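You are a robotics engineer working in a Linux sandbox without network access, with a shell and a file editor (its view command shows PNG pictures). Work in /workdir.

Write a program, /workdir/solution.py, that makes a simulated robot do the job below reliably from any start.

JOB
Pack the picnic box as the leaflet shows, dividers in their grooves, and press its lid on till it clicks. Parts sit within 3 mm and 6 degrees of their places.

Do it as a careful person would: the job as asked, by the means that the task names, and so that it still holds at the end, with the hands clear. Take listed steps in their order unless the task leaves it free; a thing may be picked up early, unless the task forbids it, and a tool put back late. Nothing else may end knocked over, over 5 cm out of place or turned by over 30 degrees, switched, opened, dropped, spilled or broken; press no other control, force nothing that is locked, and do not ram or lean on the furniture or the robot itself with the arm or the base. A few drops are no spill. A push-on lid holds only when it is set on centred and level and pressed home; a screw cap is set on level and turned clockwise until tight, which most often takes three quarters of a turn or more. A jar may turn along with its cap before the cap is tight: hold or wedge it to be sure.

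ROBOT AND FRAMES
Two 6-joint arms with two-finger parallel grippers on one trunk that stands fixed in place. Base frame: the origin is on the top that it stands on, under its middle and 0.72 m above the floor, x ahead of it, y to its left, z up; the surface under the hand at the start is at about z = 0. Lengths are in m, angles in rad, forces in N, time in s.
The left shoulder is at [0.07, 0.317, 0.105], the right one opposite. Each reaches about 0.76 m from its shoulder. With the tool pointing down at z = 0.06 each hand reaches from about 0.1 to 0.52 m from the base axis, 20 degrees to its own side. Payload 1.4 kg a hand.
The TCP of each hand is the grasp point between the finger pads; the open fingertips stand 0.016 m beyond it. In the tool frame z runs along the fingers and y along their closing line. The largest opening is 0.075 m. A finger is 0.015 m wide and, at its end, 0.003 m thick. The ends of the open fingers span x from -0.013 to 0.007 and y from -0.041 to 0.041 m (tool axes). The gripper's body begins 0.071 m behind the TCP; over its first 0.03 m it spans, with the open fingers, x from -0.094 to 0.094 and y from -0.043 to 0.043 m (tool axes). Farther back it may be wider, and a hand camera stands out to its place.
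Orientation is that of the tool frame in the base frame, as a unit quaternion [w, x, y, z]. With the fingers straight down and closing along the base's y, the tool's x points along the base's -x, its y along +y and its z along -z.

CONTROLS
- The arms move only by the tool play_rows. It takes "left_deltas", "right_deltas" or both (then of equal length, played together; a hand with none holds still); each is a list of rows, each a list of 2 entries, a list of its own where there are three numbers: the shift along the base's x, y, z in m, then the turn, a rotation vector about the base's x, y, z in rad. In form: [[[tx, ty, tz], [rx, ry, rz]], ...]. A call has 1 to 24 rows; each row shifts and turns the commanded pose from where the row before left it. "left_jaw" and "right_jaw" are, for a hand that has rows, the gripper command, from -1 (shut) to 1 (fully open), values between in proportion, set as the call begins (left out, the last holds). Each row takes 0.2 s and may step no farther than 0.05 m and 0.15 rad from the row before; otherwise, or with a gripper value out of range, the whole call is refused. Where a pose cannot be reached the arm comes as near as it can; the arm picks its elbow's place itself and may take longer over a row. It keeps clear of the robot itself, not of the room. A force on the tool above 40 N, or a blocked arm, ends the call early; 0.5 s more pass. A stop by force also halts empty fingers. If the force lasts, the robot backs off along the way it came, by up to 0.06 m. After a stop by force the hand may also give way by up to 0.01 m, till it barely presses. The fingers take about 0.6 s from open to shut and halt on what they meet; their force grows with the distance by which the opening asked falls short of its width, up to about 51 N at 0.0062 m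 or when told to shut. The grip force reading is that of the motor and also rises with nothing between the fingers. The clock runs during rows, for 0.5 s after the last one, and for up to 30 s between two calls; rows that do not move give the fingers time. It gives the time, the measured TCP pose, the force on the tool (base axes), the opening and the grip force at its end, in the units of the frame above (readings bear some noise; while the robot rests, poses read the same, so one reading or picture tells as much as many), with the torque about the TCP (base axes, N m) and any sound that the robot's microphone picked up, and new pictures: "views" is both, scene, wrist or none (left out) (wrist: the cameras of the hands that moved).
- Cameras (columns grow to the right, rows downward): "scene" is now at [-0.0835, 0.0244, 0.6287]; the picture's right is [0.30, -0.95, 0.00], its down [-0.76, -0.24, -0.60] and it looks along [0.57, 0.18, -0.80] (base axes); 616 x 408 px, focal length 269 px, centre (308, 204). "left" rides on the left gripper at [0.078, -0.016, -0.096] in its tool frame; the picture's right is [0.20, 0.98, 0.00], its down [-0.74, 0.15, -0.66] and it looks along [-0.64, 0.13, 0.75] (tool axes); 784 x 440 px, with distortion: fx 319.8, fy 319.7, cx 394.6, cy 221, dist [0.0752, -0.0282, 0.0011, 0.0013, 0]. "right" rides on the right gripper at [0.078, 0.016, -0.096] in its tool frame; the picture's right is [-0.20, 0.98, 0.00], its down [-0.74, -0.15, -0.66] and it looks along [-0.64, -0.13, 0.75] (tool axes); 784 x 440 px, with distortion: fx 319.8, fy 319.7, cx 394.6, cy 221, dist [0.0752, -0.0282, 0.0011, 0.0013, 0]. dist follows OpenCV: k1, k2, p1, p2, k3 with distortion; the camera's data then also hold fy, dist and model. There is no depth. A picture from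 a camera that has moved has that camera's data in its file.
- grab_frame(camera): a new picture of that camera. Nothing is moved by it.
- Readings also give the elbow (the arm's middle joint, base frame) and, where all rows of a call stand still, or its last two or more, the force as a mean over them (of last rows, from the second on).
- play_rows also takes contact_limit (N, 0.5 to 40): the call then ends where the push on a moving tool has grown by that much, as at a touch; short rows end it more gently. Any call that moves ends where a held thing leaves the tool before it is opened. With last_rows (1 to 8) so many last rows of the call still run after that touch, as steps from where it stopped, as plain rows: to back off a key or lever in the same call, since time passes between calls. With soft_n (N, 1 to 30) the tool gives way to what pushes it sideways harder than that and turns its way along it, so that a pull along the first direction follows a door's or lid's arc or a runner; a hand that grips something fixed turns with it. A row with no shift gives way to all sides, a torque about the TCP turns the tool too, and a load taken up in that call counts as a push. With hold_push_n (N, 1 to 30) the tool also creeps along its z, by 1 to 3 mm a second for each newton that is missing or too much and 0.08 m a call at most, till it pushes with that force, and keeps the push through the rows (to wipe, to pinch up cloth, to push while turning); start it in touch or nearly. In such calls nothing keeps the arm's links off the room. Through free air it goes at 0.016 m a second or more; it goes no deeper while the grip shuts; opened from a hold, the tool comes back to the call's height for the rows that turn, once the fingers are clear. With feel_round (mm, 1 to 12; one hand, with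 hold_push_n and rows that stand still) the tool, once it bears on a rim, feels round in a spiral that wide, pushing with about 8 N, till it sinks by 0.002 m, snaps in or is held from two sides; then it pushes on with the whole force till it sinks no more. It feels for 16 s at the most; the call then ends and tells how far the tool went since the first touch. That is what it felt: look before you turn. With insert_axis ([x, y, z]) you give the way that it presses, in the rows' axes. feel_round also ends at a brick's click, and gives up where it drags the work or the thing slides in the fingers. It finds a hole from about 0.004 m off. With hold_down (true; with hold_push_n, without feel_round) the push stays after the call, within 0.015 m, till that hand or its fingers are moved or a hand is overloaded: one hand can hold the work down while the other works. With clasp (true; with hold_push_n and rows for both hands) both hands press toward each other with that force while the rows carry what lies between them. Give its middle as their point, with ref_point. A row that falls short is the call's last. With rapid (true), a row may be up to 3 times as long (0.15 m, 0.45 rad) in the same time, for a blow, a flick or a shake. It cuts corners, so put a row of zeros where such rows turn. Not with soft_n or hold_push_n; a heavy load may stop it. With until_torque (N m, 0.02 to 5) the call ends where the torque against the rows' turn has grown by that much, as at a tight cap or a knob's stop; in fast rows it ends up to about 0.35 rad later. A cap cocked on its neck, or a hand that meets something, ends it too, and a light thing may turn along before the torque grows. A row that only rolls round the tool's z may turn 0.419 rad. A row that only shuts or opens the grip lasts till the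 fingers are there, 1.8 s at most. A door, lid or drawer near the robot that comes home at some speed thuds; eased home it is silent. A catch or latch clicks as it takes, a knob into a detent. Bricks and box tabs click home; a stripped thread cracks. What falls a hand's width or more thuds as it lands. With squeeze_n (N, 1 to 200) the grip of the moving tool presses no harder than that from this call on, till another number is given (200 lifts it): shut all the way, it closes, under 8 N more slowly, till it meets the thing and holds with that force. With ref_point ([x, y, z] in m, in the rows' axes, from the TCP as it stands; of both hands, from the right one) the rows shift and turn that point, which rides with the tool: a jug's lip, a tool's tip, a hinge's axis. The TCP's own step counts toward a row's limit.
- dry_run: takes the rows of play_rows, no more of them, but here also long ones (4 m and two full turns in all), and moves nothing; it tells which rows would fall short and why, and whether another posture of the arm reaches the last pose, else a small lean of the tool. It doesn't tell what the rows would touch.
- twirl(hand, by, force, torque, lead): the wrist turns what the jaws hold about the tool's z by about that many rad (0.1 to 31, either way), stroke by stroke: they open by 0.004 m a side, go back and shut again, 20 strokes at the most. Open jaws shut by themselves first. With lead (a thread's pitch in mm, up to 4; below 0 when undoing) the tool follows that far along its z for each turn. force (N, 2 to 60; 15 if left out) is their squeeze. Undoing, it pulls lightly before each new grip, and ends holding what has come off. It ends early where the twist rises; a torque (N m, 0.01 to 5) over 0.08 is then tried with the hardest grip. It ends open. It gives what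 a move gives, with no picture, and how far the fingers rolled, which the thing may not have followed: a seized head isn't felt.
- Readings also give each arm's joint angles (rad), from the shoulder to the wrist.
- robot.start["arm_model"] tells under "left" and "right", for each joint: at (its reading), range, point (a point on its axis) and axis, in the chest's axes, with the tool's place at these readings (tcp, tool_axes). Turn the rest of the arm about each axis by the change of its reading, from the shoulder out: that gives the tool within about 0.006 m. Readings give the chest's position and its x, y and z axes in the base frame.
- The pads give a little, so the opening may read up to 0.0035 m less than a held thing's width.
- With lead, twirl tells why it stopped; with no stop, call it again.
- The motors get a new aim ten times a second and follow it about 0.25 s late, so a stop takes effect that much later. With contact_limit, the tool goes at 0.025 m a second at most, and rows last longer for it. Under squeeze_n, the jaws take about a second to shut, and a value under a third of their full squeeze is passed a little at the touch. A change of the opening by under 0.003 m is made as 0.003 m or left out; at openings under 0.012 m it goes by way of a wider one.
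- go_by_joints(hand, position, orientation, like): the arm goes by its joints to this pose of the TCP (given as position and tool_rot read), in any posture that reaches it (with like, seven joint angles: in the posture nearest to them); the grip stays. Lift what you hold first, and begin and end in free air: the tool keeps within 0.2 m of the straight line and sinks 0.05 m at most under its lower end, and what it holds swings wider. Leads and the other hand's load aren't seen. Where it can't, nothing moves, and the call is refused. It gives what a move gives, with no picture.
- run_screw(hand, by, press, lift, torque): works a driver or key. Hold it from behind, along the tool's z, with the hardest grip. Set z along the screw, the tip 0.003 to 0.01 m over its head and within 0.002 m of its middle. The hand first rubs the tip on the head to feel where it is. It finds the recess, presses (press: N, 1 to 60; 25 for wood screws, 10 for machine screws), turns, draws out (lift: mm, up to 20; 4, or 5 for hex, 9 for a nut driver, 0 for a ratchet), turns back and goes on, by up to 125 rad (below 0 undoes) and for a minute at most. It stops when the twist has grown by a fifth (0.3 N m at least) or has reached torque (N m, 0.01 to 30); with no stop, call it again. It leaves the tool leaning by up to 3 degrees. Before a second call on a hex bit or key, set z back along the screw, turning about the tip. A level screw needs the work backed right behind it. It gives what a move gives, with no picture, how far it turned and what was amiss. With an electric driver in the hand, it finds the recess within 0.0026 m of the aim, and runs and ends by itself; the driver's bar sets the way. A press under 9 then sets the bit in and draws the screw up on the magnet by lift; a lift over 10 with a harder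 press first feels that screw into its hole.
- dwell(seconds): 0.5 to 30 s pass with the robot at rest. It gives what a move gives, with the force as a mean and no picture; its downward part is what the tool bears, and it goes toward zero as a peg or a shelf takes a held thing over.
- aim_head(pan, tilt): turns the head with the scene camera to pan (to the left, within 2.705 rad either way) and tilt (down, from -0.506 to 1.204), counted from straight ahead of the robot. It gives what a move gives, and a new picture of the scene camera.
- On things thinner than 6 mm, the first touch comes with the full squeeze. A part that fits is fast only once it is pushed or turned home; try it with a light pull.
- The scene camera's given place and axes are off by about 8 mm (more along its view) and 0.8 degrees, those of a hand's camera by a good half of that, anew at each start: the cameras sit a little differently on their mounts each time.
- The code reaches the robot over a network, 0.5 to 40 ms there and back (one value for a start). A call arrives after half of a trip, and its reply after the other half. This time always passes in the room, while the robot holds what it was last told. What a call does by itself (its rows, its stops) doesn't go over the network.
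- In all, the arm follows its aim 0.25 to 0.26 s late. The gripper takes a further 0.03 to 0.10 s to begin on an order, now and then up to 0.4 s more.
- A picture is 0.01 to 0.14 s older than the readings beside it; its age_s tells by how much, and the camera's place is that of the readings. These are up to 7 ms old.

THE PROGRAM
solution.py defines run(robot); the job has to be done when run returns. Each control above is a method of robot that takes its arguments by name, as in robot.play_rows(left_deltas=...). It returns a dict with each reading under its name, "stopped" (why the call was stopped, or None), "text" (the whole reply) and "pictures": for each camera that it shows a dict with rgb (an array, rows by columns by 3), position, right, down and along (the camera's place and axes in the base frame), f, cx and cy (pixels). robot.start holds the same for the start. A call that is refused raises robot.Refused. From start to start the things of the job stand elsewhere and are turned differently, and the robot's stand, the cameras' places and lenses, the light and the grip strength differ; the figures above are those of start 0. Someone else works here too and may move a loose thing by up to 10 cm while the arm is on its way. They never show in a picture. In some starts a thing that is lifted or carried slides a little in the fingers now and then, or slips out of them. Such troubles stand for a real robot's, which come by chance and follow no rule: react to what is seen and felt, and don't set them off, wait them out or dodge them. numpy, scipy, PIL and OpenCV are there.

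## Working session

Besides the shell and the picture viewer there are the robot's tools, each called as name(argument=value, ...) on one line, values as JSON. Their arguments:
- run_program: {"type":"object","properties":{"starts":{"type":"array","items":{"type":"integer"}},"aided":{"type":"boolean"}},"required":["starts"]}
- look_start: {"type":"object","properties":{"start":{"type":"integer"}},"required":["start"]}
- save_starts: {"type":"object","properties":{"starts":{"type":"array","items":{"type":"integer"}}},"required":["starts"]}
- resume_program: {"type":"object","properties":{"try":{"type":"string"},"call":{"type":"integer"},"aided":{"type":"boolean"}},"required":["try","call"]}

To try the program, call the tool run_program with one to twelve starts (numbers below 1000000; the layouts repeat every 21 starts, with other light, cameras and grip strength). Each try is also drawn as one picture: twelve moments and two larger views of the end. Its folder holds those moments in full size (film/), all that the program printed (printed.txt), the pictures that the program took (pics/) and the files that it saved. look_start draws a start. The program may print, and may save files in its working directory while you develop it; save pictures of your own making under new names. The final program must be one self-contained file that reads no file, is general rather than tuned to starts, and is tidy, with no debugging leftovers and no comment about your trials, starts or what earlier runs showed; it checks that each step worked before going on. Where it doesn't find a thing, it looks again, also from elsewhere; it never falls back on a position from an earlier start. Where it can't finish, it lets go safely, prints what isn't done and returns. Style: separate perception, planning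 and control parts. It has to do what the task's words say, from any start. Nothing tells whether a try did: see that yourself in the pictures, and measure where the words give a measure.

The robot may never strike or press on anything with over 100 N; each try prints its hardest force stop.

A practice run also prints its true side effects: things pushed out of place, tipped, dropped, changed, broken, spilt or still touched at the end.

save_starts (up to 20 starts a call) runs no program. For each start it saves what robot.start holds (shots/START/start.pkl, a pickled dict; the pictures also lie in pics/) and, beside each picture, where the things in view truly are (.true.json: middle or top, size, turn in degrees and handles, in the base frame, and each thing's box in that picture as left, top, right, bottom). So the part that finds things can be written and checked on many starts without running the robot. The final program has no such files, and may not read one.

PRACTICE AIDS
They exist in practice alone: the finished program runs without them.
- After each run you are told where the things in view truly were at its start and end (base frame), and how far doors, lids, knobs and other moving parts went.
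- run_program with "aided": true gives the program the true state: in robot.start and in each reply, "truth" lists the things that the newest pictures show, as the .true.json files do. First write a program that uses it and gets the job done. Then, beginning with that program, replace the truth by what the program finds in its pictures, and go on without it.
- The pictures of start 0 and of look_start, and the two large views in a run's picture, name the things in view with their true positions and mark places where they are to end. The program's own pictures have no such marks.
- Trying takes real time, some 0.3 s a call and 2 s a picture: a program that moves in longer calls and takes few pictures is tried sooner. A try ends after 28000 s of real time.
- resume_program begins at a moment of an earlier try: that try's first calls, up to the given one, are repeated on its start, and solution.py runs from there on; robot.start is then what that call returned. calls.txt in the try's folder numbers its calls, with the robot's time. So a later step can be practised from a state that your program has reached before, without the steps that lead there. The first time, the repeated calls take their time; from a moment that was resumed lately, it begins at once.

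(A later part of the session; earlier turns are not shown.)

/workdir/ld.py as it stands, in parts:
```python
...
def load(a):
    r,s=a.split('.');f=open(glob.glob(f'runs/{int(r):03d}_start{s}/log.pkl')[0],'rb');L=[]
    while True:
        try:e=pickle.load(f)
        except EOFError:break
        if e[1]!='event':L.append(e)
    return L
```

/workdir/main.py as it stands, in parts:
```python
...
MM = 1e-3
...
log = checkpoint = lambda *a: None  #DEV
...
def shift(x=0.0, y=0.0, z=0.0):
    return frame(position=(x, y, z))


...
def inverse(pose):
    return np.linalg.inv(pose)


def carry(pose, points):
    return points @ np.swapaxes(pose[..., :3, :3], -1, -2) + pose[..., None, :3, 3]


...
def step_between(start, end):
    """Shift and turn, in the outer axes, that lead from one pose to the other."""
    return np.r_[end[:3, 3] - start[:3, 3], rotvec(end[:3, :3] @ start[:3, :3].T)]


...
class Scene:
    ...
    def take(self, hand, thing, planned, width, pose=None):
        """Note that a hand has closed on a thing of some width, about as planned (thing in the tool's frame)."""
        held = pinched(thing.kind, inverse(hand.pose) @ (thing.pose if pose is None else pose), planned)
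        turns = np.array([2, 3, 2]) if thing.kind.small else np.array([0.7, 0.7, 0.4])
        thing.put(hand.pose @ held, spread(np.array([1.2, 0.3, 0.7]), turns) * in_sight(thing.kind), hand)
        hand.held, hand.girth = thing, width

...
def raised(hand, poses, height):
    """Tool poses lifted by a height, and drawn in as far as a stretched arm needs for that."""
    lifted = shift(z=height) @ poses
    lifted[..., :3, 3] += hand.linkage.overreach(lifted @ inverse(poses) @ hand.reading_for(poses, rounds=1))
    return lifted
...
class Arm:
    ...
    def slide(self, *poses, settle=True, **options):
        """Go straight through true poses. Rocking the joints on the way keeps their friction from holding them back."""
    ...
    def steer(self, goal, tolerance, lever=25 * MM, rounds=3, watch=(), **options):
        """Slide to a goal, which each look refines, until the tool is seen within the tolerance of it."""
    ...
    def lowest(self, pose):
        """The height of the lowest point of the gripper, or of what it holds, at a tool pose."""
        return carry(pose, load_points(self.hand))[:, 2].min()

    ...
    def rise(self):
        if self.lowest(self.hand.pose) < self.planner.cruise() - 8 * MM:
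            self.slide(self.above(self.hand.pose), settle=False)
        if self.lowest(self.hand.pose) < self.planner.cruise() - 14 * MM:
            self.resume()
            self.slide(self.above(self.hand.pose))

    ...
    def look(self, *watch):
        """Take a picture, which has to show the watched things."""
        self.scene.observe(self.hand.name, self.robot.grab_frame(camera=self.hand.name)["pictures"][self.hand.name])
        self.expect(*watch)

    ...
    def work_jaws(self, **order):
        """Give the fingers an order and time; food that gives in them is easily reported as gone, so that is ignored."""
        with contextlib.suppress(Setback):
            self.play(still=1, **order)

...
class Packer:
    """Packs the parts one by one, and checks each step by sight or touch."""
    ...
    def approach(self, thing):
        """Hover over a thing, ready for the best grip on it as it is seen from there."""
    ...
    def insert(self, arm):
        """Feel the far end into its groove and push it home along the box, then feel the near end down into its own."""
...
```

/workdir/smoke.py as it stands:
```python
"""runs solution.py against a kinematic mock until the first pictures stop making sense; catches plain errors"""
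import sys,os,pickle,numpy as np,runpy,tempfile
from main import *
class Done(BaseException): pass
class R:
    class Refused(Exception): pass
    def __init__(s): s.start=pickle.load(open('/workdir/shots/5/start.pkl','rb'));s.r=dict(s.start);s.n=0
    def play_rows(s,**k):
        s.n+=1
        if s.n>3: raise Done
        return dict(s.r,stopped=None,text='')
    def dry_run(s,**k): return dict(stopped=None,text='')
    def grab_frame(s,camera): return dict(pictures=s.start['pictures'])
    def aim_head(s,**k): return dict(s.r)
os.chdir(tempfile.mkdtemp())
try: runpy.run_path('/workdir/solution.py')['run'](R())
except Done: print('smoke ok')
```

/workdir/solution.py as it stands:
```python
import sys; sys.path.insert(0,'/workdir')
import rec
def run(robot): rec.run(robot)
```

```bash
cd /workdir; ls runs/028_start1 | head -20; python3 lg.py 28; grep -h " nip" runs/028_start*/dev.txt | awk '{printf "%s %.1f %s %.1f %.1f | ", $1,$5,$6,$7,$8} END {print ""}'
```

```text
calls.txt
dev.txt
film
film.png
log.pkl
pics
printed.txt
snap
solution.py
## 1 | 0 box  | 6 LD l10° h1.4 =0.82[0.5 2.4 0. 0.1 -0.1 -0.2] | 56 LD ok0.61 | 62 SD l10° h-0.1 =0.25 | 107 roll l10° =0.29 | 128 roll l1° =0.44 | 157 roll l40° !the hand does not get where it | 188 roll =1.89[-2.9 4.8 0.3 -0.1 0. -0.] | 206 roll l10° =0.05 | 237 roll l40° =0.06 | 263 BC l9° =0.71[-2.1 -0.1 0.3 -0.1 -0.5 -0.] | 285 BC l10° =0.79[-2.2 -0.9 0.3 0.4 -0.8 0.] | 313 BC ok0.79 | 313 RC l10° =0.47 | 336 PC l36°> b l36°> =aside | 361 PC l0° =0.06 | 386 GC l1° =0.34 | 409 OM r40° =1.03[-3.1 0. 0.2 0.1 -0.1 -0.5] | 440 OM l30° =0.39 | 472 OM l10° =0.09 | 495 BO l10° =0.29 | 515 box .33 .14 .83 .78 .13 .42 .66 .46 .56 .44 .66 .18 .35 | 521 lid l47°> =aside | 545 lid l20° =0.39
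## 13 | 0 box  | 6 LD l0° h1.2 =0.74[0.6 2.1 -0.1 0.3 0.3 -0.1] | 60 SD l0° h-0.9 =0.56 | 113 roll l10° !stopped in row 2 (left hand):  | 137 roll !stopped in row 2 (left hand):  | 138 roll =0.11 | 150 roll l21° =0.31 | 178 roll l16° =0.29 | 203 roll l41° =0.46 | 229 BC l12° =0.54 | 253 RC l2° =0.67[-1.7 1. 0.1 0.4 0.9 0.] | 277 RC ok0.67 | 277 PC l5° =1.61[-4.8 -0.2 0.3 0.4 0.2 0.] | 302 PC l0° =0.60 | 331 PC ok0.6 | 331 GC r49°> b r42°> b l32°> b !the arm does not reach there | 341 GC l32°> =aside | 368 GC l1° =0.33 | 392 OM l22° =0.28 | 415 OM l24° =0.34 | 438 BO l10° =0.35 | 458 box .29 .06 .34 .62 .32 .33 .75 .37 .88 1.10 .24 .19 .24 | 464 GC l0° =0.39 | 495 box .32 .08 .39 .64 .43 .36 .77 .33 .89 1.54 .27 .19 .19 | 501 GC l0° =0.54 | 528 box .31 .09 .39 .69 .43 .40 .76 .32 .90 1.03 .28 .21 .21 | 534 GC ok0.74 | 537 lid l47°> =aside | 563 lid l20° =0.44
## 14 | 0 box  | 6 LD l0° h1.9 =0.30 | 54 SD l0° h-1.8 =0.27 | 99 roll !it was something else | 105 roll l10° =0.15 | 128 roll l15° !the arm does not reach there | 135 roll l40°> =aside | 159 roll l0° =0.03 | 186 roll l54°> =aside | 206 roll l0° =0.20 | 227 roll l30°> =aside | 252 roll l0° =0.60 | 277 roll ok0.6 | 277 BC l8° =0.77[-2.2 0.5 0.3 -0.2 -0.5 0.] | 301 BC l9° =0.43 | 329 RC l7° =0.37 | 349 PC l1° =0.22 | 372 GC l1° !the fingers did not close on i | 385 GC l0° =0.35 | 415 OM l14° =0.20 | 440 OM l10° =0.21 | 463 BO l10° =0.07 | 483 box .21 .15 .19 .24 .27 .61 .22 .16 .19 .36 .17 .29 .11 | 489 lid l47°> =aside | 507 lid l20° =0.26
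## 3 | 0 box  | 6 LD l10° h0.7 =0.38 | 54 SD l10° h-0.2 =0.35 | 99 roll l10° =0.29 | 122 roll l20° =0.12 | 149 roll l41° =0.19 | 172 roll l59°> !the arm would be overstretched | 184 roll !no grip reaches it | 185 roll l59°> !the hand does not get where it | 203 roll l58°> !the hand does not get where it | 216 roll l57°> =aside | 240 roll l0° =0.22 | 263 BC l8° =0.55 | 285 RC l9° =0.15 | 305 PC l1° =0.54 | 328 GC l1° =0.32 | 353 OM l19° =0.10 | 380 OM l21°> =aside | 399 OM l36°> =aside | 424 OM l10° =0.25 | 445 BO l10° =0.22 | 465 box .08 .33 .66 .17 .29 .41 .45 .28 .50 .22 .37 .20 .30 | 471 lid l54°> =aside | 489 lid l20° =0.31
## 5 | 0 box  | 6 LD r10° h-0. =0.41 | 59 SD r10° h0.2 =0.17 | 109 roll l18° =0.73[-2. -1. 0.2 0.3 -0.1 -0.] | 141 roll r21° =0.27 | 175 roll l1°> =aside | 195 roll l11°> =aside | 216 roll r1° =0.28 | 246 roll r1° =0.11 | 275 roll r0° =0.32 | 302 BC r8° =0.10 | 324 RC r1° =0.16 | 344 PC r1° =1.18[-0.5 -3.5 0.2 -0.3 -0. -0.] | 373 PC r0° =0.47 | 406 GC r2° =0.59 | 429 OM r20° =0.18 | 452 OM r12° =0.47 | 479 BO r9° =0.36 | 501 box .24 .17 .63 .16 .15 .36 1.04 .16 .39 .54 .49 .77 .35 | 507 BC r10° =0.83[-2.1 1.3 0.1 -0.4 0.2 -0.] | 539 BC ok0.83 | 539 box .23 .16 .59 .18 .18 .36 .82 .16 1.37 .57 .54 .78 .35 | 545 PC r1° =1.02[-3.1 0.1 0.2 -0.2 -0.1 -0.] | 574 PC ok0.93 | 577 box .22 .15 .71 .18 .19 .37 .88 .20 .89 .63 .57 .78 .38 | 583 lid l20° =0.33
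## 9 | 0 box  | 6 LD l0° h1.2 =0.29 | 56 SD l0° h-0. =0.21 | 103 roll l10° =0.25 | 126 roll l15° =0.34 | 153 roll l31° =0.48 | 182 roll l48°> =aside | 212 roll l1° =0.20 | 239 BC l3° =0.81[-2.4 -0.2 0.3 0. -0.1 -0.] | 267 RC l3° =0.59 | 287 PC !no grip reaches it | 291 PC r22°> =aside | 319 PC l45°> =aside | 343 PC l0° =0.58 | 366 GC l1° =1.41[3.2 2.8 0.1 -0.3 0.5 0.] | 389 GC l1° =0.90[-0.5 2.6 0.2 -0.3 -0.1 0.] | 417 GC ok0.79 | 423 OM l15° =0.34 | 447 OM l20° =0.46 | 474 BO r36°> !stopped in row 6 (right hand): | 477 BO r36°> !stopped in row 3 (right hand):+ | 481 BO r36°> =aside | 505 BO l10° =0.61[0.7 -1.7 0.1 -0. -0. -0.] | 528 BO ok0.61 | 528 box .20 .17 .29 .29 .45 .19 .65 1.22 .68 .79 .40 .39 .59 | 534 RC l0° =0.15 | 564 box .18 .20 .36 .33 .48 .22 .65 .14 .70 1.28 .39 .38 .57 | 570 GC l0° !the fingers did not close on i | 589 GC l9° !it is not seen in the fingers | 609 GC l1° =1.07[0.4 3. 1.2 -0.2 0.5 0.] | 647 GC l0° !the GC is not where it was | 676 GC l14° !the fingers did not close on i | 692 GC l5° !the GC is not where it was | 708 GC
116 45.6 1 31.6 2.7 | 138 45.6 1 32.7 1.1 | 171 45.9 1 32.9 1.1 | 221 40.0 1 33.2 1.4 | 246 45.4 1 33.5 1.3 | 349 39.4 1 26.7 1.6 | 370 39.7 1 26.7 0.5 | 395 39.7 1 27.0 0.0 | 419 52.1 1 39.2 1.2 | 456 45.9 1 42.1 0.7 | 458 45.9 1 39.4 2.0 | 481 52.1 1 39.4 1.7 | 125 45.5 1 32.6 1.3 | 166 45.9 1 32.9 1.2 | 187 46.2 1 33.3 1.5 | 213 45.1 1 31.8 2.0 | 286 39.2 1 26.6 0.8 | 317 33.7 1 25.2 1.8 | 351 40.0 1 28.1 1.0 | 353 40.0 1 28.1 1.0 | 355 40.0 1 28.1 0.9 | 377 40.0 1 27.4 2.1 | 401 52.2 1 40.0 2.8 | 424 52.5 1 39.6 1.3 | 479 33.3 1 25.5 2.5 | 516 33.7 1 27.0 1.6 | 114 45.9 1 33.3 1.0 | 148 45.3 1 31.8 2.6 | 170 45.9 1 33.0 1.0 | 195 45.9 1 33.3 0.8 | 215 45.3 1 33.6 1.1 | 241 45.6 1 27.0 9.5 | 261 45.6 1 33.0 2.2 | 358 39.6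 1 26.7 0.3 | 381 39.9 1 27.0 1.0 | 399 39.9 1 25.2 1.7 | 424 52.5 1 39.6 1.1 | 449 52.5 1 39.9 1.0 | 108 46.0 1 33.1 1.3 | 131 46.0 1 33.1 1.3 | 158 45.2 1 33.4 1.2 | 230 42.6 1 32.7 1.0 | 249 45.6 1 33.1 1.5 | 315 39.9 1 19.8 14.2 | 337 39.9 1 25.1 2.0 | 364 52.1 1 39.5 2.3 | 389 49.4 1 39.5 1.2 | 409 49.0 1 40.3 2.5 | 411 49.0 3 38.4 2.7 | 433 52.1 1 39.1 1.5 | 124 46.1 1 33.1 1.1 | 159 39.7 1 33.1 1.5 | 184 45.2 1 31.3 2.5 | 204 45.5 1 33.6 0.7 | 226 46.1 1 33.3 0.6 | 256 45.2 1 32.2 4.0 | 284 45.8 1 33.1 0.9 | 355 40.0 1 27.3 0.4 | 388 33.3 1 26.4 0.2 | 415 39.4 1 24.9 2.5 | 438 51.9 1 42.0 1.3 | 440 51.9 1 39.4 2.0 | 461 52.2 1 39.7 2.5 | 560 33.3 1 22.9 3.3 | 112 46.0 1 33.0 1.1 | 138 46.0 1 33.3 1.1 | 168 45.2 1 31.2 2.6 | 200 45.2 1 33.5 1.2 | 222 45.5 1 32.8 1.0 | 308 36.2 1 27.5 1.5 | 330 36.7 1 27.0 1.0 | 354 40.0 1 22.5 4.4 | 375 39.5 1 26.5 1.3 | 405 33.5 1 22.7 4.3 | 432 51.7 1 39.0 1.3 | 458 52.0 1 39.3 1.0 | 585 33.5 1 26.5 0.7 | 602 33.5 1 26.7 1.1 | 633 33.5 1 26.7 0.6 | 663 33.8 1 18.7 6.0 | 688 33.5 1 26.7 0.7 | 
```

```bash
cd /workdir && cat ld.py; for r in 023_start5 024_start5 026_start5 027_start5; do echo "== $r"; cat runs/$r/solution.py | head -60; done | cut -c1-220 | head -150
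```

```text
import pickle,glob
def load(a):
    r,s=a.split('.');f=open(glob.glob(f'runs/{int(r):03d}_start{s}/log.pkl')[0],'rb');L=[]
    while True:
        try:e=pickle.load(f)
        except EOFError:break
        if e[1]!='event':L.append(e)
    return L
== 023_start5
import sys; sys.path.insert(0,'/workdir')
import rec, main as M, numpy as np, pickle
class Done(Exception): pass
def run(robot):
    old=M.Arm.close
    def close(arm,width,squeeze):
        if squeeze: return old(arm,width,squeeze)
        h=arm.hand.name;R=arm.robot
        def go(w,n,**k):
            if w is not None: k[h+'_jaw']=2*w/.075-1
            r=R.play_rows(**{h+'_deltas':[[[0,0,0],[0,0,0]]]*n},**k)
            return (r[h+'_grip_width']*1e3,r[h+'_gripper_force'],bool(r['stopped']),r['clock'])
        S=[(1,None,0),(1,.0008,0),(1.5,None,0),(2,None,0),(2,.0008,0),(1,None,width-.005),(2,None,width-.005),(3,None,0)]
        out=[]
        for k in range(7):
            for i,(sq,pre,ask) in enumerate(S):
                if k<4 and i>4: continue
                a=go(width+.008+.0007*k,1,squeeze_n=200)
                if pre: a=go(width+pre,1)
                b=go(ask,1,squeeze_n=sq);c=go(None,3)
                out.append((k,i,a,b,c));pickle.dump(out,open('exp.pkl','wb'))
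        go(width+.016,2,squeeze_n=200)
        raise Done
    M.Arm.close=close
    try: rec.run(robot,only=['roll'],calls=120)
    except Done: pass
== 024_start5
import sys; sys.path.insert(0,'/workdir')
import rec, main as M, numpy as np, pickle
def run(robot):
    out=[];cur=[]
    pick=M.Packer.pick
    def pick2(pk,thing):
        cur[:]=[thing];return pick(pk,thing)
    M.Packer.pick=pick2
    def close(arm,width,squeeze):
        h=arm.hand.name;R=arm.robot;thing=cur[0]
        def go(w,n,**k):
            if w is not None: k[h+'_jaw']=2*w/.075-1
            r=R.play_rows(**{h+'_deltas':[[[0,0,0],[0,0,0]]]*n},**k)
            return (r[h+'_grip_width']*1e3,r[h+'_gripper_force'],bool(r['stopped']),r['clock'])
        D={'roll':(3.2,3.8,4.4),'cake':(5,6,7),'omelette':(3.4,4.2,5)}[thing.kind.name.split()[-1]]
        for k in range(13):
            t=width-D[k%3]*1e-3
            a=go(width+.007+.0004*k,1,squeeze_n=200)
            if k<9: a=go(t+.0037,1)
            b=go(t,1,squeeze_n=1);c=go(None,6)
            out.append((thing.kind.name,id(thing),k,width*1e3,t*1e3,a,b,c));pickle.dump(out,open('exp.pkl','wb'))
        go(width+.012,2,squeeze_n=200)
        thing.packed=True
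        raise M.Setback('x')
    M.Arm.close=close
    M.print=lambda *a:None
    M.Planner.next_part=lambda s: next((t for t in s.scene.parts if not t.packed),None)
    up=M.Packer.upcoming
    M.Packer.upcoming=lambda s: next((t for t in s.scene.parts if not t.packed and s.attempts[t]<3),None) if s.scene.box.sure else s.scene.box
    rec.run(robot,only=['roll','cake','omelette'],calls=600,limit=99)
== 026_start5
import sys; sys.path.insert(0,'/workdir')
import rec, main as M, numpy as np, pickle
def run(robot):
    out=[];cur=[]
    pick=M.Packer.pick
    def pick2(pk,thing):
        cur[:]=[thing];return pick(pk,thing)
    M.Packer.pick=pick2
    def close(arm,width,squeeze):
        h=arm.hand.name;R=arm.robot;thing=cur[0]
        def go(w,n,**k):
            if w is not None: k[h+'_jaw']=2*w/.075-1
            r=R.play_rows(**{h+'_deltas':[[[0,0,0],[0,0,0]]]*n},**k)
            return (r[h+'_grip_width']*1e3,r[h+'_gripper_force'],bool(r['stopped']),r['clock'])
        for k in range(16):
            t=width+(-.2,.3)[k%2]*1e-3+(.0004 if 'cake' in thing.kind.name else 0)
            a=go(width+.005+.0002*k,1,squeeze_n=200)
            a=go(t,1)
            b=go(0,1,squeeze_n=1)
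            c=go(None,5) if k<10 else go(b[0]*1e-3+.0002,5,squeeze_n=200)
            out.append((thing.kind.name,id(thing),k,width*1e3,t*1e3,a,b,c));pickle.dump(out,open('exp.pkl','wb'))
        go(width+.012,2,squeeze_n=200)
        thing.packed=True
        raise M.Setback('x')
    M.Arm.close=close
    M.print=lambda *a:None
    M.Planner.next_part=lambda s: next((t for t in s.scene.parts if not t.packed),None)
    up=M.Packer.upcoming
    M.Packer.upcoming=lambda s: next((t for t in s.scene.parts if not t.packed and s.attempts[t]<3),None) if s.scene.box.sure else s.scene.box
    rec.run(robot,only=['roll','cake','omelette'],calls=700,limit=99)
== 027_start5
import sys; sys.path.insert(0,'/workdir')
import rec, main as M, numpy as np, pickle
def run(robot):
    out=[];cur=[]
    pick=M.Packer.pick
    def pick2(pk,thing):
        cur[:]=[thing];return pick(pk,thing)
    M.Packer.pick=pick2
    def close(arm,width,squeeze):
        h=arm.hand.name;R=arm.robot;thing=cur[0]
        def go(w,n,**k):
            if w is not None: k[h+'_jaw']=2*w/.075-1
            r=R.play_rows(**{h+'_deltas':[[[0,0,0],[0,0,0]]]*n},**k)
            return (r[h+'_grip_width']*1e3,r[h+'_gripper_force'],bool(r['stopped']),r['clock'])
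        n=len({x[1] for x in out});touch=width-.0014
        for k in range(24):
            if n%3==1:
                a=go(width+.004+.0002*k,1,squeeze_n=200);t=touch-(.0008,.0011,.0014)[k%3]
                b=go(t,1);c=go(None,2);m='P3'
            else:
                a=go(width+.009+.00017*k,1,squeeze_n=200);m=('P1','P2','P1','P4')[k%4];t=width-.0044 if m=='P2' else 0
                b=go(t,1,squeeze_n=2 if m=='P4' else 1)
                c=go(b[0]*1e-3+.0002,2,squeeze_n=200)
            out.append((thing.kind.name,id(thing),k,width*1e3,t*1e3,a,b,c,m));pickle.dump(out,open('exp.pkl','wb'))
        go(width+.012,2,squeeze_n=200)
        thing.packed=True
        raise M.Setback('x')
    M.Arm.close=close
    M.print=lambda *a:None
    M.Planner.next_part=lambda s: next((t for t in s.scene.parts if not t.packed),None)
    up=M.Packer.upcoming
    M.Packer.upcoming=lambda s: next((t for t in s.scene.parts if not t.packed and s.attempts[t]<3),None) if s.scene.box.sure else s.scene.box
    rec.run(robot,only=['roll','cake','omelette'],calls=800,limit=99)
```

```bash
cd /workdir && cat > a.py <<'E'
import glob
from ld import *
# all position-mode closing orders on soft food in full runs 016-022 and experiments
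rows=[]
for d in sorted(glob.glob('runs/0*')):
    r=int(d[5:8]);s=d.split('start')[-1]
    if r<16 or r>24: continue
    try: L=load(f'{r}.{s}')
    except Exception as e: continue
    sq={'left':200,'right':200};w={}
    for n,nm,kw,q in L:
        if nm=='play_rows':
            h='left' if 'left_deltas' in kw else 'right';j=kw.get(h+'_jaw');sq[h]=kw.get('squeeze_n',sq[h])
            if j is not None and sq[h]==200 and h in w:
                ask=(j+1)*37.5
                if 20<ask<45 and ask<w[h]-.5: rows.append((r,s,n,w[h],ask,q[h+'_grip_width']*1e3,q[h+'_gripper_force'],len(kw[h+'_deltas'])))
        for h in ('left','right'):
            if isinstance(q,dict) and h+'_grip_width' in q: w[h]=q[h+'_grip_width']*1e3
import numpy as np
print(len(rows))
d=np.array([x[5]-x[4] for x in rows]);print(np.histogram(d,np.arange(-10,4,.5)))
for x in rows:
    if x[5]-x[4]<-1: print('%d.%s %d  from %.1f ask %.1f got %.1f F %.1f rows %d'%x)
E
python3 a.py
```

```text
942
(array([  0,   0,   0,   0,   0,   0,   0,   1,   0,   0,   0,   0,   0,
         0,   0,   2,   9,  36,  60, 358, 429,  42,   5,   0,   0,   0,
         0]), array([-10. ,  -9.5,  -9. ,  -8.5,  -8. ,  -7.5,  -7. ,  -6.5,  -6. ,
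        -5.5,  -5. ,  -4.5,  -4. ,  -3.5,  -3. ,  -2.5,  -2. ,  -1.5,
        -1. ,  -0.5,   0. ,   0.5,   1. ,   1.5,   2. ,   2.5,   3. ,
         3.5]))
20.14 134  from 33.3 ask 30.0 got 28.5 F 7.1 rows 2
20.14 166  from 36.3 ask 33.2 got 32.1 F 1.8 rows 2
20.14 177  from 36.3 ask 33.2 got 32.1 F 1.7 rows 2
20.14 188  from 36.3 ask 33.2 got 31.8 F 1.9 rows 2
20.14 210  from 36.0 ask 33.2 got 32.1 F 1.8 rows 2
20.14 223  from 30.3 ask 26.8 got 25.5 F 4.6 rows 2
20.14 314  from 36.3 ask 33.2 got 31.8 F 2.2 rows 2
20.14 344  from 36.0 ask 33.2 got 31.8 F 1.7 rows 2
20.14 398  from 36.3 ask 33.2 got 31.8 F 2.0 rows 2
20.14 415  from 36.0 ask 33.2 got 31.5 F 2.4 rows 2
20.5 168  from 36.5 ask 33.2 got 31.9 F 1.9 rows 2
20.5 194  from 36.5 ask 33.2 got 31.9 F 2.3 rows 2
20.5 228  from 36.5 ask 33.2 got 31.9 F 1.8 rows 2
20.7 116  from 30.0 ask 26.8 got 25.7 F 3.5 rows 2
20.7 131  from 33.1 ask 30.0 got 28.9 F 5.5 rows 2
20.7 192  from 33.5 ask 30.0 got 28.5 F 3.8 rows 2
20.7 232  from 36.3 ask 33.2 got 31.6 F 2.0 rows 2
20.7 265  from 36.3 ask 33.2 got 32.0 F 1.4 rows 2
20.7 278  from 30.0 ask 26.8 got 25.7 F 2.7 rows 2
20.7 308  from 33.1 ask 30.0 got 28.9 F 5.1 rows 2
20.7 510  from 36.3 ask 33.2 got 31.6 F 1.6 rows 2
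20.8 123  from 36.5 ask 33.2 got 32.0 F 1.9 rows 2
20.8 168  from 36.5 ask 33.2 got 30.7 F 3.7 rows 2
20.8 376  from 33.3 ask 30.0 got 28.5 F 2.0 rows 2
20.8 478  from 33.3 ask 30.0 got 28.8 F 2.4 rows 2
20.8 497  from 36.8 ask 33.2 got 32.0 F 1.8 rows 2
21.14 94  from 48.9 ask 31.6 got 29.7 F 4.8 rows 3
21.8 19  from 50.9 ask 31.6 got 30.1 F 3.7 rows 3
22.1 133  from 36.7 ask 32.6 got 30.8 F 2.9 rows 2
22.14 140  from 36.0 ask 32.6 got 31.2 F 2.9 rows 2
22.14 197  from 36.6 ask 32.6 got 31.5 F 2.3 rows 2
22.14 225  from 33.0 ask 29.5 got 28.2 F 2.7 rows 2
22.14 457  from 42.3 ask 39.0 got 37.8 F 1.8 rows 2
22.14 482  from 42.9 ask 39.0 got 37.2 F 2.5 rows 2
22.5 272  from 36.8 ask 32.6 got 26.1 F 9.2 rows 2
22.5 386  from 26.7 ask 23.5 got 22.3 F 2.2 rows 2
24.10 381  from 37.5 ask 26.5 got 25.3 F 2.6 rows 1
24.11 281  from 37.8 ask 28.5 got 26.7 F 1.8 rows 1
24.11 289  from 38.6 ask 26.5 got 25.1 F 3.0 rows 1
24.14 296  from 37.5 ask 26.5 got 25.5 F 2.5 rows 1
24.14 300  from 37.5 ask 28.5 got 26.7 F 3.0 rows 1
24.14 304  from 38.4 ask 27.5 got 26.1 F 1.8 rows 1
24.14 427  from 49.2 ask 41.7 got 39.6 F 2.1 rows 1
24.18 306  from 37.4 ask 26.5 got 25.5 F 2.5 rows 1
24.5 305  from 38.9 ask 27.5 got 26.1 F 2.0 rows 1
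24.5 317  from 39.7 ask 27.5 got 26.1 F 1.6 rows 1
24.5 375  from 38.0 ask 27.5 got 26.1 F 2.3 rows 1
24.7 278  from 36.7 ask 28.5 got 26.5 F 1.2 rows 1
```

```bash
cd /workdir && cat > solution.py <<'E'
import sys; sys.path.insert(0,'/workdir')
import rec, main as M, numpy as np, pickle
from main import MM,shift,raised,carry,inverse,Setback,norm
def run(robot):
    old=M.Packer.pick
    def pick(self,thing):
        if thing.kind.squeeze: return old(self,thing)
        arm, move = self.approach(thing)
        height = np.clip(carry(thing.pose, thing.kind.points)[:, 2].max() + 5 * MM - arm.lowest(thing.pose @ move.tool),10*MM,40*MM)
        def hover():
            pose=thing.pose@move.tool;up=np.array([0,0,1.])-pose[:3,1]*pose[2,1]
            return shift(*(up[:2]/up[2]*height))@raised(arm.hand,pose,height)
        arm.steer(hover, 1.2 * MM, watch=[thing], opening=move.opening)
        arm.work_jaws(opening=move.width-2.8*MM,squeeze_n=200);w0=arm.hand.width
        arm.slide(thing.pose@move.tool)
        M.log(' wedge',thing.kind.name,w0*1e3,arm.hand.width*1e3,arm.hand.grip,M.step_between(arm.hand.pose,thing.pose@move.tool)*1e3)
        self.scene.take(arm.hand, thing, inverse(move.tool), move.width)
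        arm.look()
        self.move, self.unseen = move, 0
        arm.rise()
        M.log(' lifted',arm.hand.width*1e3,arm.hand.grip)
    M.Packer.pick=pick
    M.Packer.leeway=lambda s,t: 3
    M.Packer.cover=None
    up=M.Packer.upcoming
    M.Packer.upcoming=lambda s: (lambda t: None if t is s.scene.lid else t)(up(s))
    rec.run(robot,only=['roll','cake','omelette'],calls=260,limit=6)
E
python3 smoke.py
```

```text
Setback with the roll: it was something else
smoke ok
```

run_program(starts=[5,14,10,18], aided=true)

```text
start 5: the program ran to its end; ended at 289 s after 232 calls; force stops 0; side effects: picnic roll2 broken; picture: runs/029_start5/film.png
truly, at the start (base frame, m): seaweed rice roll middle [0.221, 0.355, 0.021], turned 28.0 degrees; long divider middle [0.445, -0.325, 0.026], turned -90.0 degrees; short divider middle [0.405, -0.325, 0.026], turned -90.0 degrees; sauce bottle middle [0.498, -0.394, 0.026], turned -116.0 degrees; seaweed rice roll middle [0.184, 0.224, 0.018], turned 80.0 degrees; seaweed rice roll middle [0.255, 0.21, 0.021], turned -90.0 degrees; seaweed rice roll middle [0.141, 0.006, 0.015], turned -156.0 degrees; fluted cup middle [0.092, 0.073, 0.011], turned 175.0 degrees; rice cake middle [0.214, -0.232, 0.022], turned -10.0 degrees; fluted cup middle [0.105, -0.114, 0.011], turned -135.0 degrees; rice cake middle [0.219, -0.304, 0.022], turned -40.0 degrees; omelette slice middle [0.331, -0.309, 0.021], turned 21.0 degrees; omelette slice middle [0.315, -0.445, 0.018], turned 162.0 degrees; snap lid middle [0.385, 0.24, 0.031], turned -90.0 degrees; picnic box middle [0.36, -0.102, 0.019], turned -90.0 degrees; picnic lunch kit board middle [0.35, -0.03, 0.009], turned -90.0 degrees
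truly, at the end (base frame, m): seaweed rice roll middle [0.403, -0.038, 0.025], turned 67.0 degrees; long divider middle [0.445, -0.325, 0.026], turned -90.0 degrees; sauce bottle middle [0.498, -0.394, 0.026], turned -116.0 degrees; seaweed rice roll middle [0.18, 0.221, 0.012], turned 79.0 degrees; seaweed rice roll middle [0.262, 0.22, 0.02], turned -81.0 degrees; seaweed rice roll middle [0.141, 0.006, 0.015], turned -156.0 degrees; fluted cup middle [0.092, 0.073, 0.011], turned 175.0 degrees; rice cake middle [0.214, -0.232, 0.022], turned -10.0 degrees; fluted cup middle [0.105, -0.114, 0.011], turned -135.0 degrees; omelette slice middle [0.315, -0.445, 0.018], turned 162.0 degrees; snap lid middle [0.385, 0.24, 0.031], turned -90.0 degrees; teal class t-shirt middle [0.303, 0.534, 0.032], its own corners (two of the hem, then the upper outer ends) [[0.224, 0.53, 0.001], [0.296, 0.538, 0.001], [0.352, 0.436, 0.001], [0.248, 0.611, 0.001]], the middle of its top edge [0.387, 0.512, 0.005], 21% lying open; picnic lunch kit board middle [0.35, -0.03, 0.009], turned -90.0 degrees; picnic box middle [0.36, -0.102, 0.019], turned -90.0 degrees
Setback with the roll: it is not seen in the fingers
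The roll has slipped out of the fingers.
Setback with the roll: it was something else
Setback with the roll: it is not seen in the fingers
The roll has slipped out of the fingers.
Setback with the roll: it was something else
Setback with the roll: it is not seen in the fingers
The roll has slipped out of the fingers.
Setback with the roll: the roll is not to be found
ABORT

start 14: the program ran to its end; ended at 239 s after 215 calls; force stops 0; side effects: picnic roll4 broken; picture: runs/029_start14/film.png
truly, at the start (base frame, m): long divider middle [0.297, 0.021, 0.026], turned -135.0 degrees; short divider middle [0.269, 0.049, 0.026], turned -135.0 degrees; sauce bottle middle [0.163, 0.071, 0.026], turned -135.0 degrees; seaweed rice roll middle [0.639, 0.64, 0.021], turned -82.0 degrees; seaweed rice roll middle [0.541, 0.534, 0.021], turned -135.0 degrees; seaweed rice roll middle [0.395, 0.447, 0.021], turned -108.0 degrees; fluted cup middle [0.324, 0.386, 0.017], turned 139.0 degrees; rice cake middle [0.188, 0.286, 0.016], turned -16.0 degrees; fluted cup middle [0.261, 0.346, 0.015], turned -66.0 degrees; rice cake middle [0.105, 0.151, 0.022], turned -165.0 degrees; omelette slice middle [0.162, -0.001, 0.019], turned 73.0 degrees; omelette slice middle [0.238, 0.116, 0.021], turned 90.0 degrees; snap lid middle [0.654, 0.463, 0.031], turned -135.0 degrees; flags drawer middle [0.437, -0.414, 0.042], slid to 0.0 (shut 0.0, open 0.22); candles drawer middle [0.437, -0.414, -0.098], slid to 0.0 (shut 0.0, open 0.22); picnic lunch kit board middle [0.438, 0.297, 0.009], turned -135.0 degrees
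truly, at the end (base frame, m): seaweed rice roll middle [0.443, 0.711, 0.015], turned 115.0 degrees; long divider middle [0.297, 0.021, 0.026], turned -135.0 degrees; short divider middle [0.269, 0.05, 0.026], turned -135.0 degrees; sauce bottle middle [0.163, 0.071, 0.026], turned -135.0 degrees; fluted cup middle [0.324, 0.386, 0.017], turned 139.0 degrees; rice cake middle [0.188, 0.286, 0.016], turned -16.0 degrees; fluted cup middle [0.261, 0.346, 0.015], turned -66.0 degrees; rice cake middle [0.105, 0.151, 0.022], turned -165.0 degrees; omelette slice middle [0.162, -0.001, 0.019], turned 73.0 degrees; omelette slice middle [0.238, 0.116, 0.021], turned 90.0 degrees; snap lid middle [0.654, 0.463, 0.031], turned -135.0 degrees; picnic lunch kit board middle [0.438, 0.297, 0.009], turned -135.0 degrees; picnic box middle [0.395, 0.239, 0.019], turned -135.0 degrees; flags drawer middle [0.437, -0.414, 0.042], slid to 0.0 (shut 0.0, open 0.22); picnic lunch leaflet middle [0.648, 0.114, 0.133], turned -135.0 degrees; candles drawer middle [0.437, -0.414, -0.098], slid to 0.0 (shut 0.0, open 0.22)
truly, parts that move: flags drawer slides from 0 (shut) to 220 (open) mm: 0 at the start, 0 to 0 on the way, 0 at the end; candles drawer slides from 0 (shut) to 220 (open) mm: 0 at the start, 0 to 0 on the way, 0 at the end
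Setback with the roll: it was something else
Setback with the roll: it is not seen in the fingers
The roll has slipped out of the fingers.
Setback with the roll: it is not seen in the fingers
The roll has slipped out of the fingers.
Setback with the roll: it is not seen in the fingers
The roll has slipped out of the fingers.
Setback with the roll: it is not seen in the fingers
The roll has slipped out of the fingers.
Setback with the roll: it is not seen in the fingers
ABORT

start 10: the program ran to its end; ended at 159 s after 107 calls; force stops 0; side effects: picnic roll1 broken; picnic roll4 broken; picture: runs/029_start10/film.png
truly, at the start (base frame, m): seaweed rice roll middle [0.208, 0.358, 0.021], turned -87.0 degrees; long divider middle [0.445, -0.325, 0.026], turned -90.0 degrees; short divider middle [0.405, -0.325, 0.026], turned -90.0 degrees; sauce bottle middle [0.373, -0.33, 0.026], turned 13.0 degrees; seaweed rice roll middle [0.333, 0.386, 0.018], turned 147.0 degrees; seaweed rice roll middle [0.229, 0.207, 0.021], turned 67.0 degrees; seaweed rice roll middle [0.232, 0.145, 0.021], turned -179.0 degrees; fluted cup middle [0.114, -0.012, 0.011], turned -86.0 degrees; rice cake middle [0.184, -0.192, 0.016], turned 41.0 degrees; fluted cup middle [0.152, -0.095, 0.011], turned 103.0 degrees; rice cake middle [0.277, -0.42, 0.022], turned -154.0 degrees; omelette slice middle [0.301, -0.264, 0.021], turned -52.0 degrees; omelette slice middle [0.315, -0.325, 0.021], turned -90.0 degrees; snap lid middle [0.385, 0.24, 0.031], turned -90.0 degrees; picnic box middle [0.36, -0.102, 0.019], turned -90.0 degrees; picnic lunch kit board middle [0.35, -0.03, 0.009], turned -90.0 degrees
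truly, at the end (base frame, m): seaweed rice roll middle [0.208, 0.365, 0.019], turned -88.0 degrees; long divider middle [0.445, -0.325, 0.026], turned -90.0 degrees; short divider middle [0.405, -0.325, 0.026], turned -90.0 degrees; sauce bottle middle [0.373, -0.33, 0.026], turned 13.0 degrees; seaweed rice roll middle [0.333, 0.386, 0.018], turned 147.0 degrees; seaweed rice roll middle [0.229, 0.207, 0.021], turned 67.0 degrees; seaweed rice roll middle [0.234, 0.167, 0.019], turned 168.0 degrees; fluted cup middle [0.114, -0.012, 0.011], turned -86.0 degrees; rice cake middle [0.184, -0.192, 0.016], turned 41.0 degrees; fluted cup middle [0.152, -0.095, 0.011], turned 103.0 degrees; rice cake middle [0.277, -0.42, 0.022], turned -154.0 degrees; omelette slice middle [0.301, -0.264, 0.021], turned -52.0 degrees; omelette slice middle [0.315, -0.325, 0.021], turned -90.0 degrees; snap lid middle [0.385, 0.24, 0.031], turned -90.0 degrees; picnic lunch kit board middle [0.35, -0.03, 0.009], turned -90.0 degrees; picnic box middle [0.36, -0.102, 0.019], turned -90.0 degrees
Setback with the roll: it is not seen in the fingers
The roll has slipped out of the fingers.
Setback with the roll: it was something else
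Setback with the roll: the roll is not where it was
Setback with the roll: it is not seen in the fingers
The roll has slipped out of the fingers.
Setback with the roll: it is not seen in the fingers
The roll has slipped out of the fingers.
Setback with the roll: it is not seen in the fingers
ABORT

start 18: the program ran to its end; ended at 149 s after 121 calls; force stops 0; side effects: none; picture: runs/029_start18/film.png
truly, at the start (base frame, m): seaweed rice roll middle [0.67, 0.65, 0.018], turned -149.0 degrees; long divider middle [0.297, 0.021, 0.026], turned -135.0 degrees; short divider middle [0.269, 0.049, 0.026], turned -135.0 degrees; sauce bottle middle [0.163, 0.071, 0.026], turned -135.0 degrees; seaweed rice roll middle [0.438, 0.725, 0.015], turned 77.0 degrees; seaweed rice roll middle [0.559, 0.53, 0.021], turned -16.0 degrees; seaweed rice roll middle [0.356, 0.593, 0.015], turned 151.0 degrees; fluted cup middle [0.389, 0.434, 0.017], turned -118.0 degrees; rice cake middle [0.129, 0.163, 0.022], turned 137.0 degrees; fluted cup middle [0.248, 0.378, 0.011], turned 148.0 degrees; rice cake middle [0.192, 0.443, 0.016], turned -87.0 degrees; omelette slice middle [0.108, 0.022, 0.015], turned 80.0 degrees; omelette slice middle [0.257, 0.104, 0.021], turned -3.0 degrees; snap lid middle [0.654, 0.463, 0.031], turned -135.0 degrees; flags drawer middle [0.437, -0.414, 0.042], slid to 0.0 (shut 0.0, open 0.22); cupcake middle [0.532, -0.409, 0.192]
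truly, at the end (base frame, m): seaweed rice roll middle [0.681, 0.657, 0.015], turned -143.0 degrees; long divider middle [0.297, 0.021, 0.026], turned -135.0 degrees; short divider middle [0.269, 0.05, 0.026], turned -135.0 degrees; sauce bottle middle [0.163, 0.071, 0.026], turned -135.0 degrees; seaweed rice roll middle [0.441, 0.726, 0.014], turned 82.0 degrees; seaweed rice roll middle [0.579, 0.536, 0.02], turned 7.0 degrees; seaweed rice roll middle [0.471, 0.253, 0.025], turned 79.0 degrees; fluted cup middle [0.389, 0.434, 0.017], turned -118.0 degrees; rice cake middle [0.129, 0.163, 0.022], turned 137.0 degrees; fluted cup middle [0.248, 0.378, 0.011], turned 148.0 degrees; omelette slice middle [0.108, 0.022, 0.015], turned 80.0 degrees; omelette slice middle [0.257, 0.104, 0.021], turned -3.0 degrees; snap lid middle [0.654, 0.463, 0.031], turned -135.0 degrees; picnic box middle [0.395, 0.239, 0.019], turned -135.0 degrees; picnic lunch kit board middle [0.438, 0.297, 0.009], turned -135.0 degrees; flags drawer middle [0.437, -0.414, 0.042], slid to 0.0 (shut 0.0, open 0.22)
truly, parts that move: flags drawer slides from 0 (shut) to 220 (open) mm: 0 at the start, 0 to 0 on the way, 0 at the end; candles drawer slides from 0 (shut) to 220 (open) mm: 0 at the start, 0 to 0 on the way, 0 at the end
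Setback with the roll: it is not seen in the fingers
The roll has slipped out of the fingers.
Setback with the roll: it is not seen in the fingers
The roll has slipped out of the fingers.
Setback with the roll: no grip reaches it
Setback with the roll: it was something else
Setback with the roll: it is not seen in the fingers
The roll has slipped out of the fingers.
Setback with the roll: it is not seen in the fingers
ABORT
```

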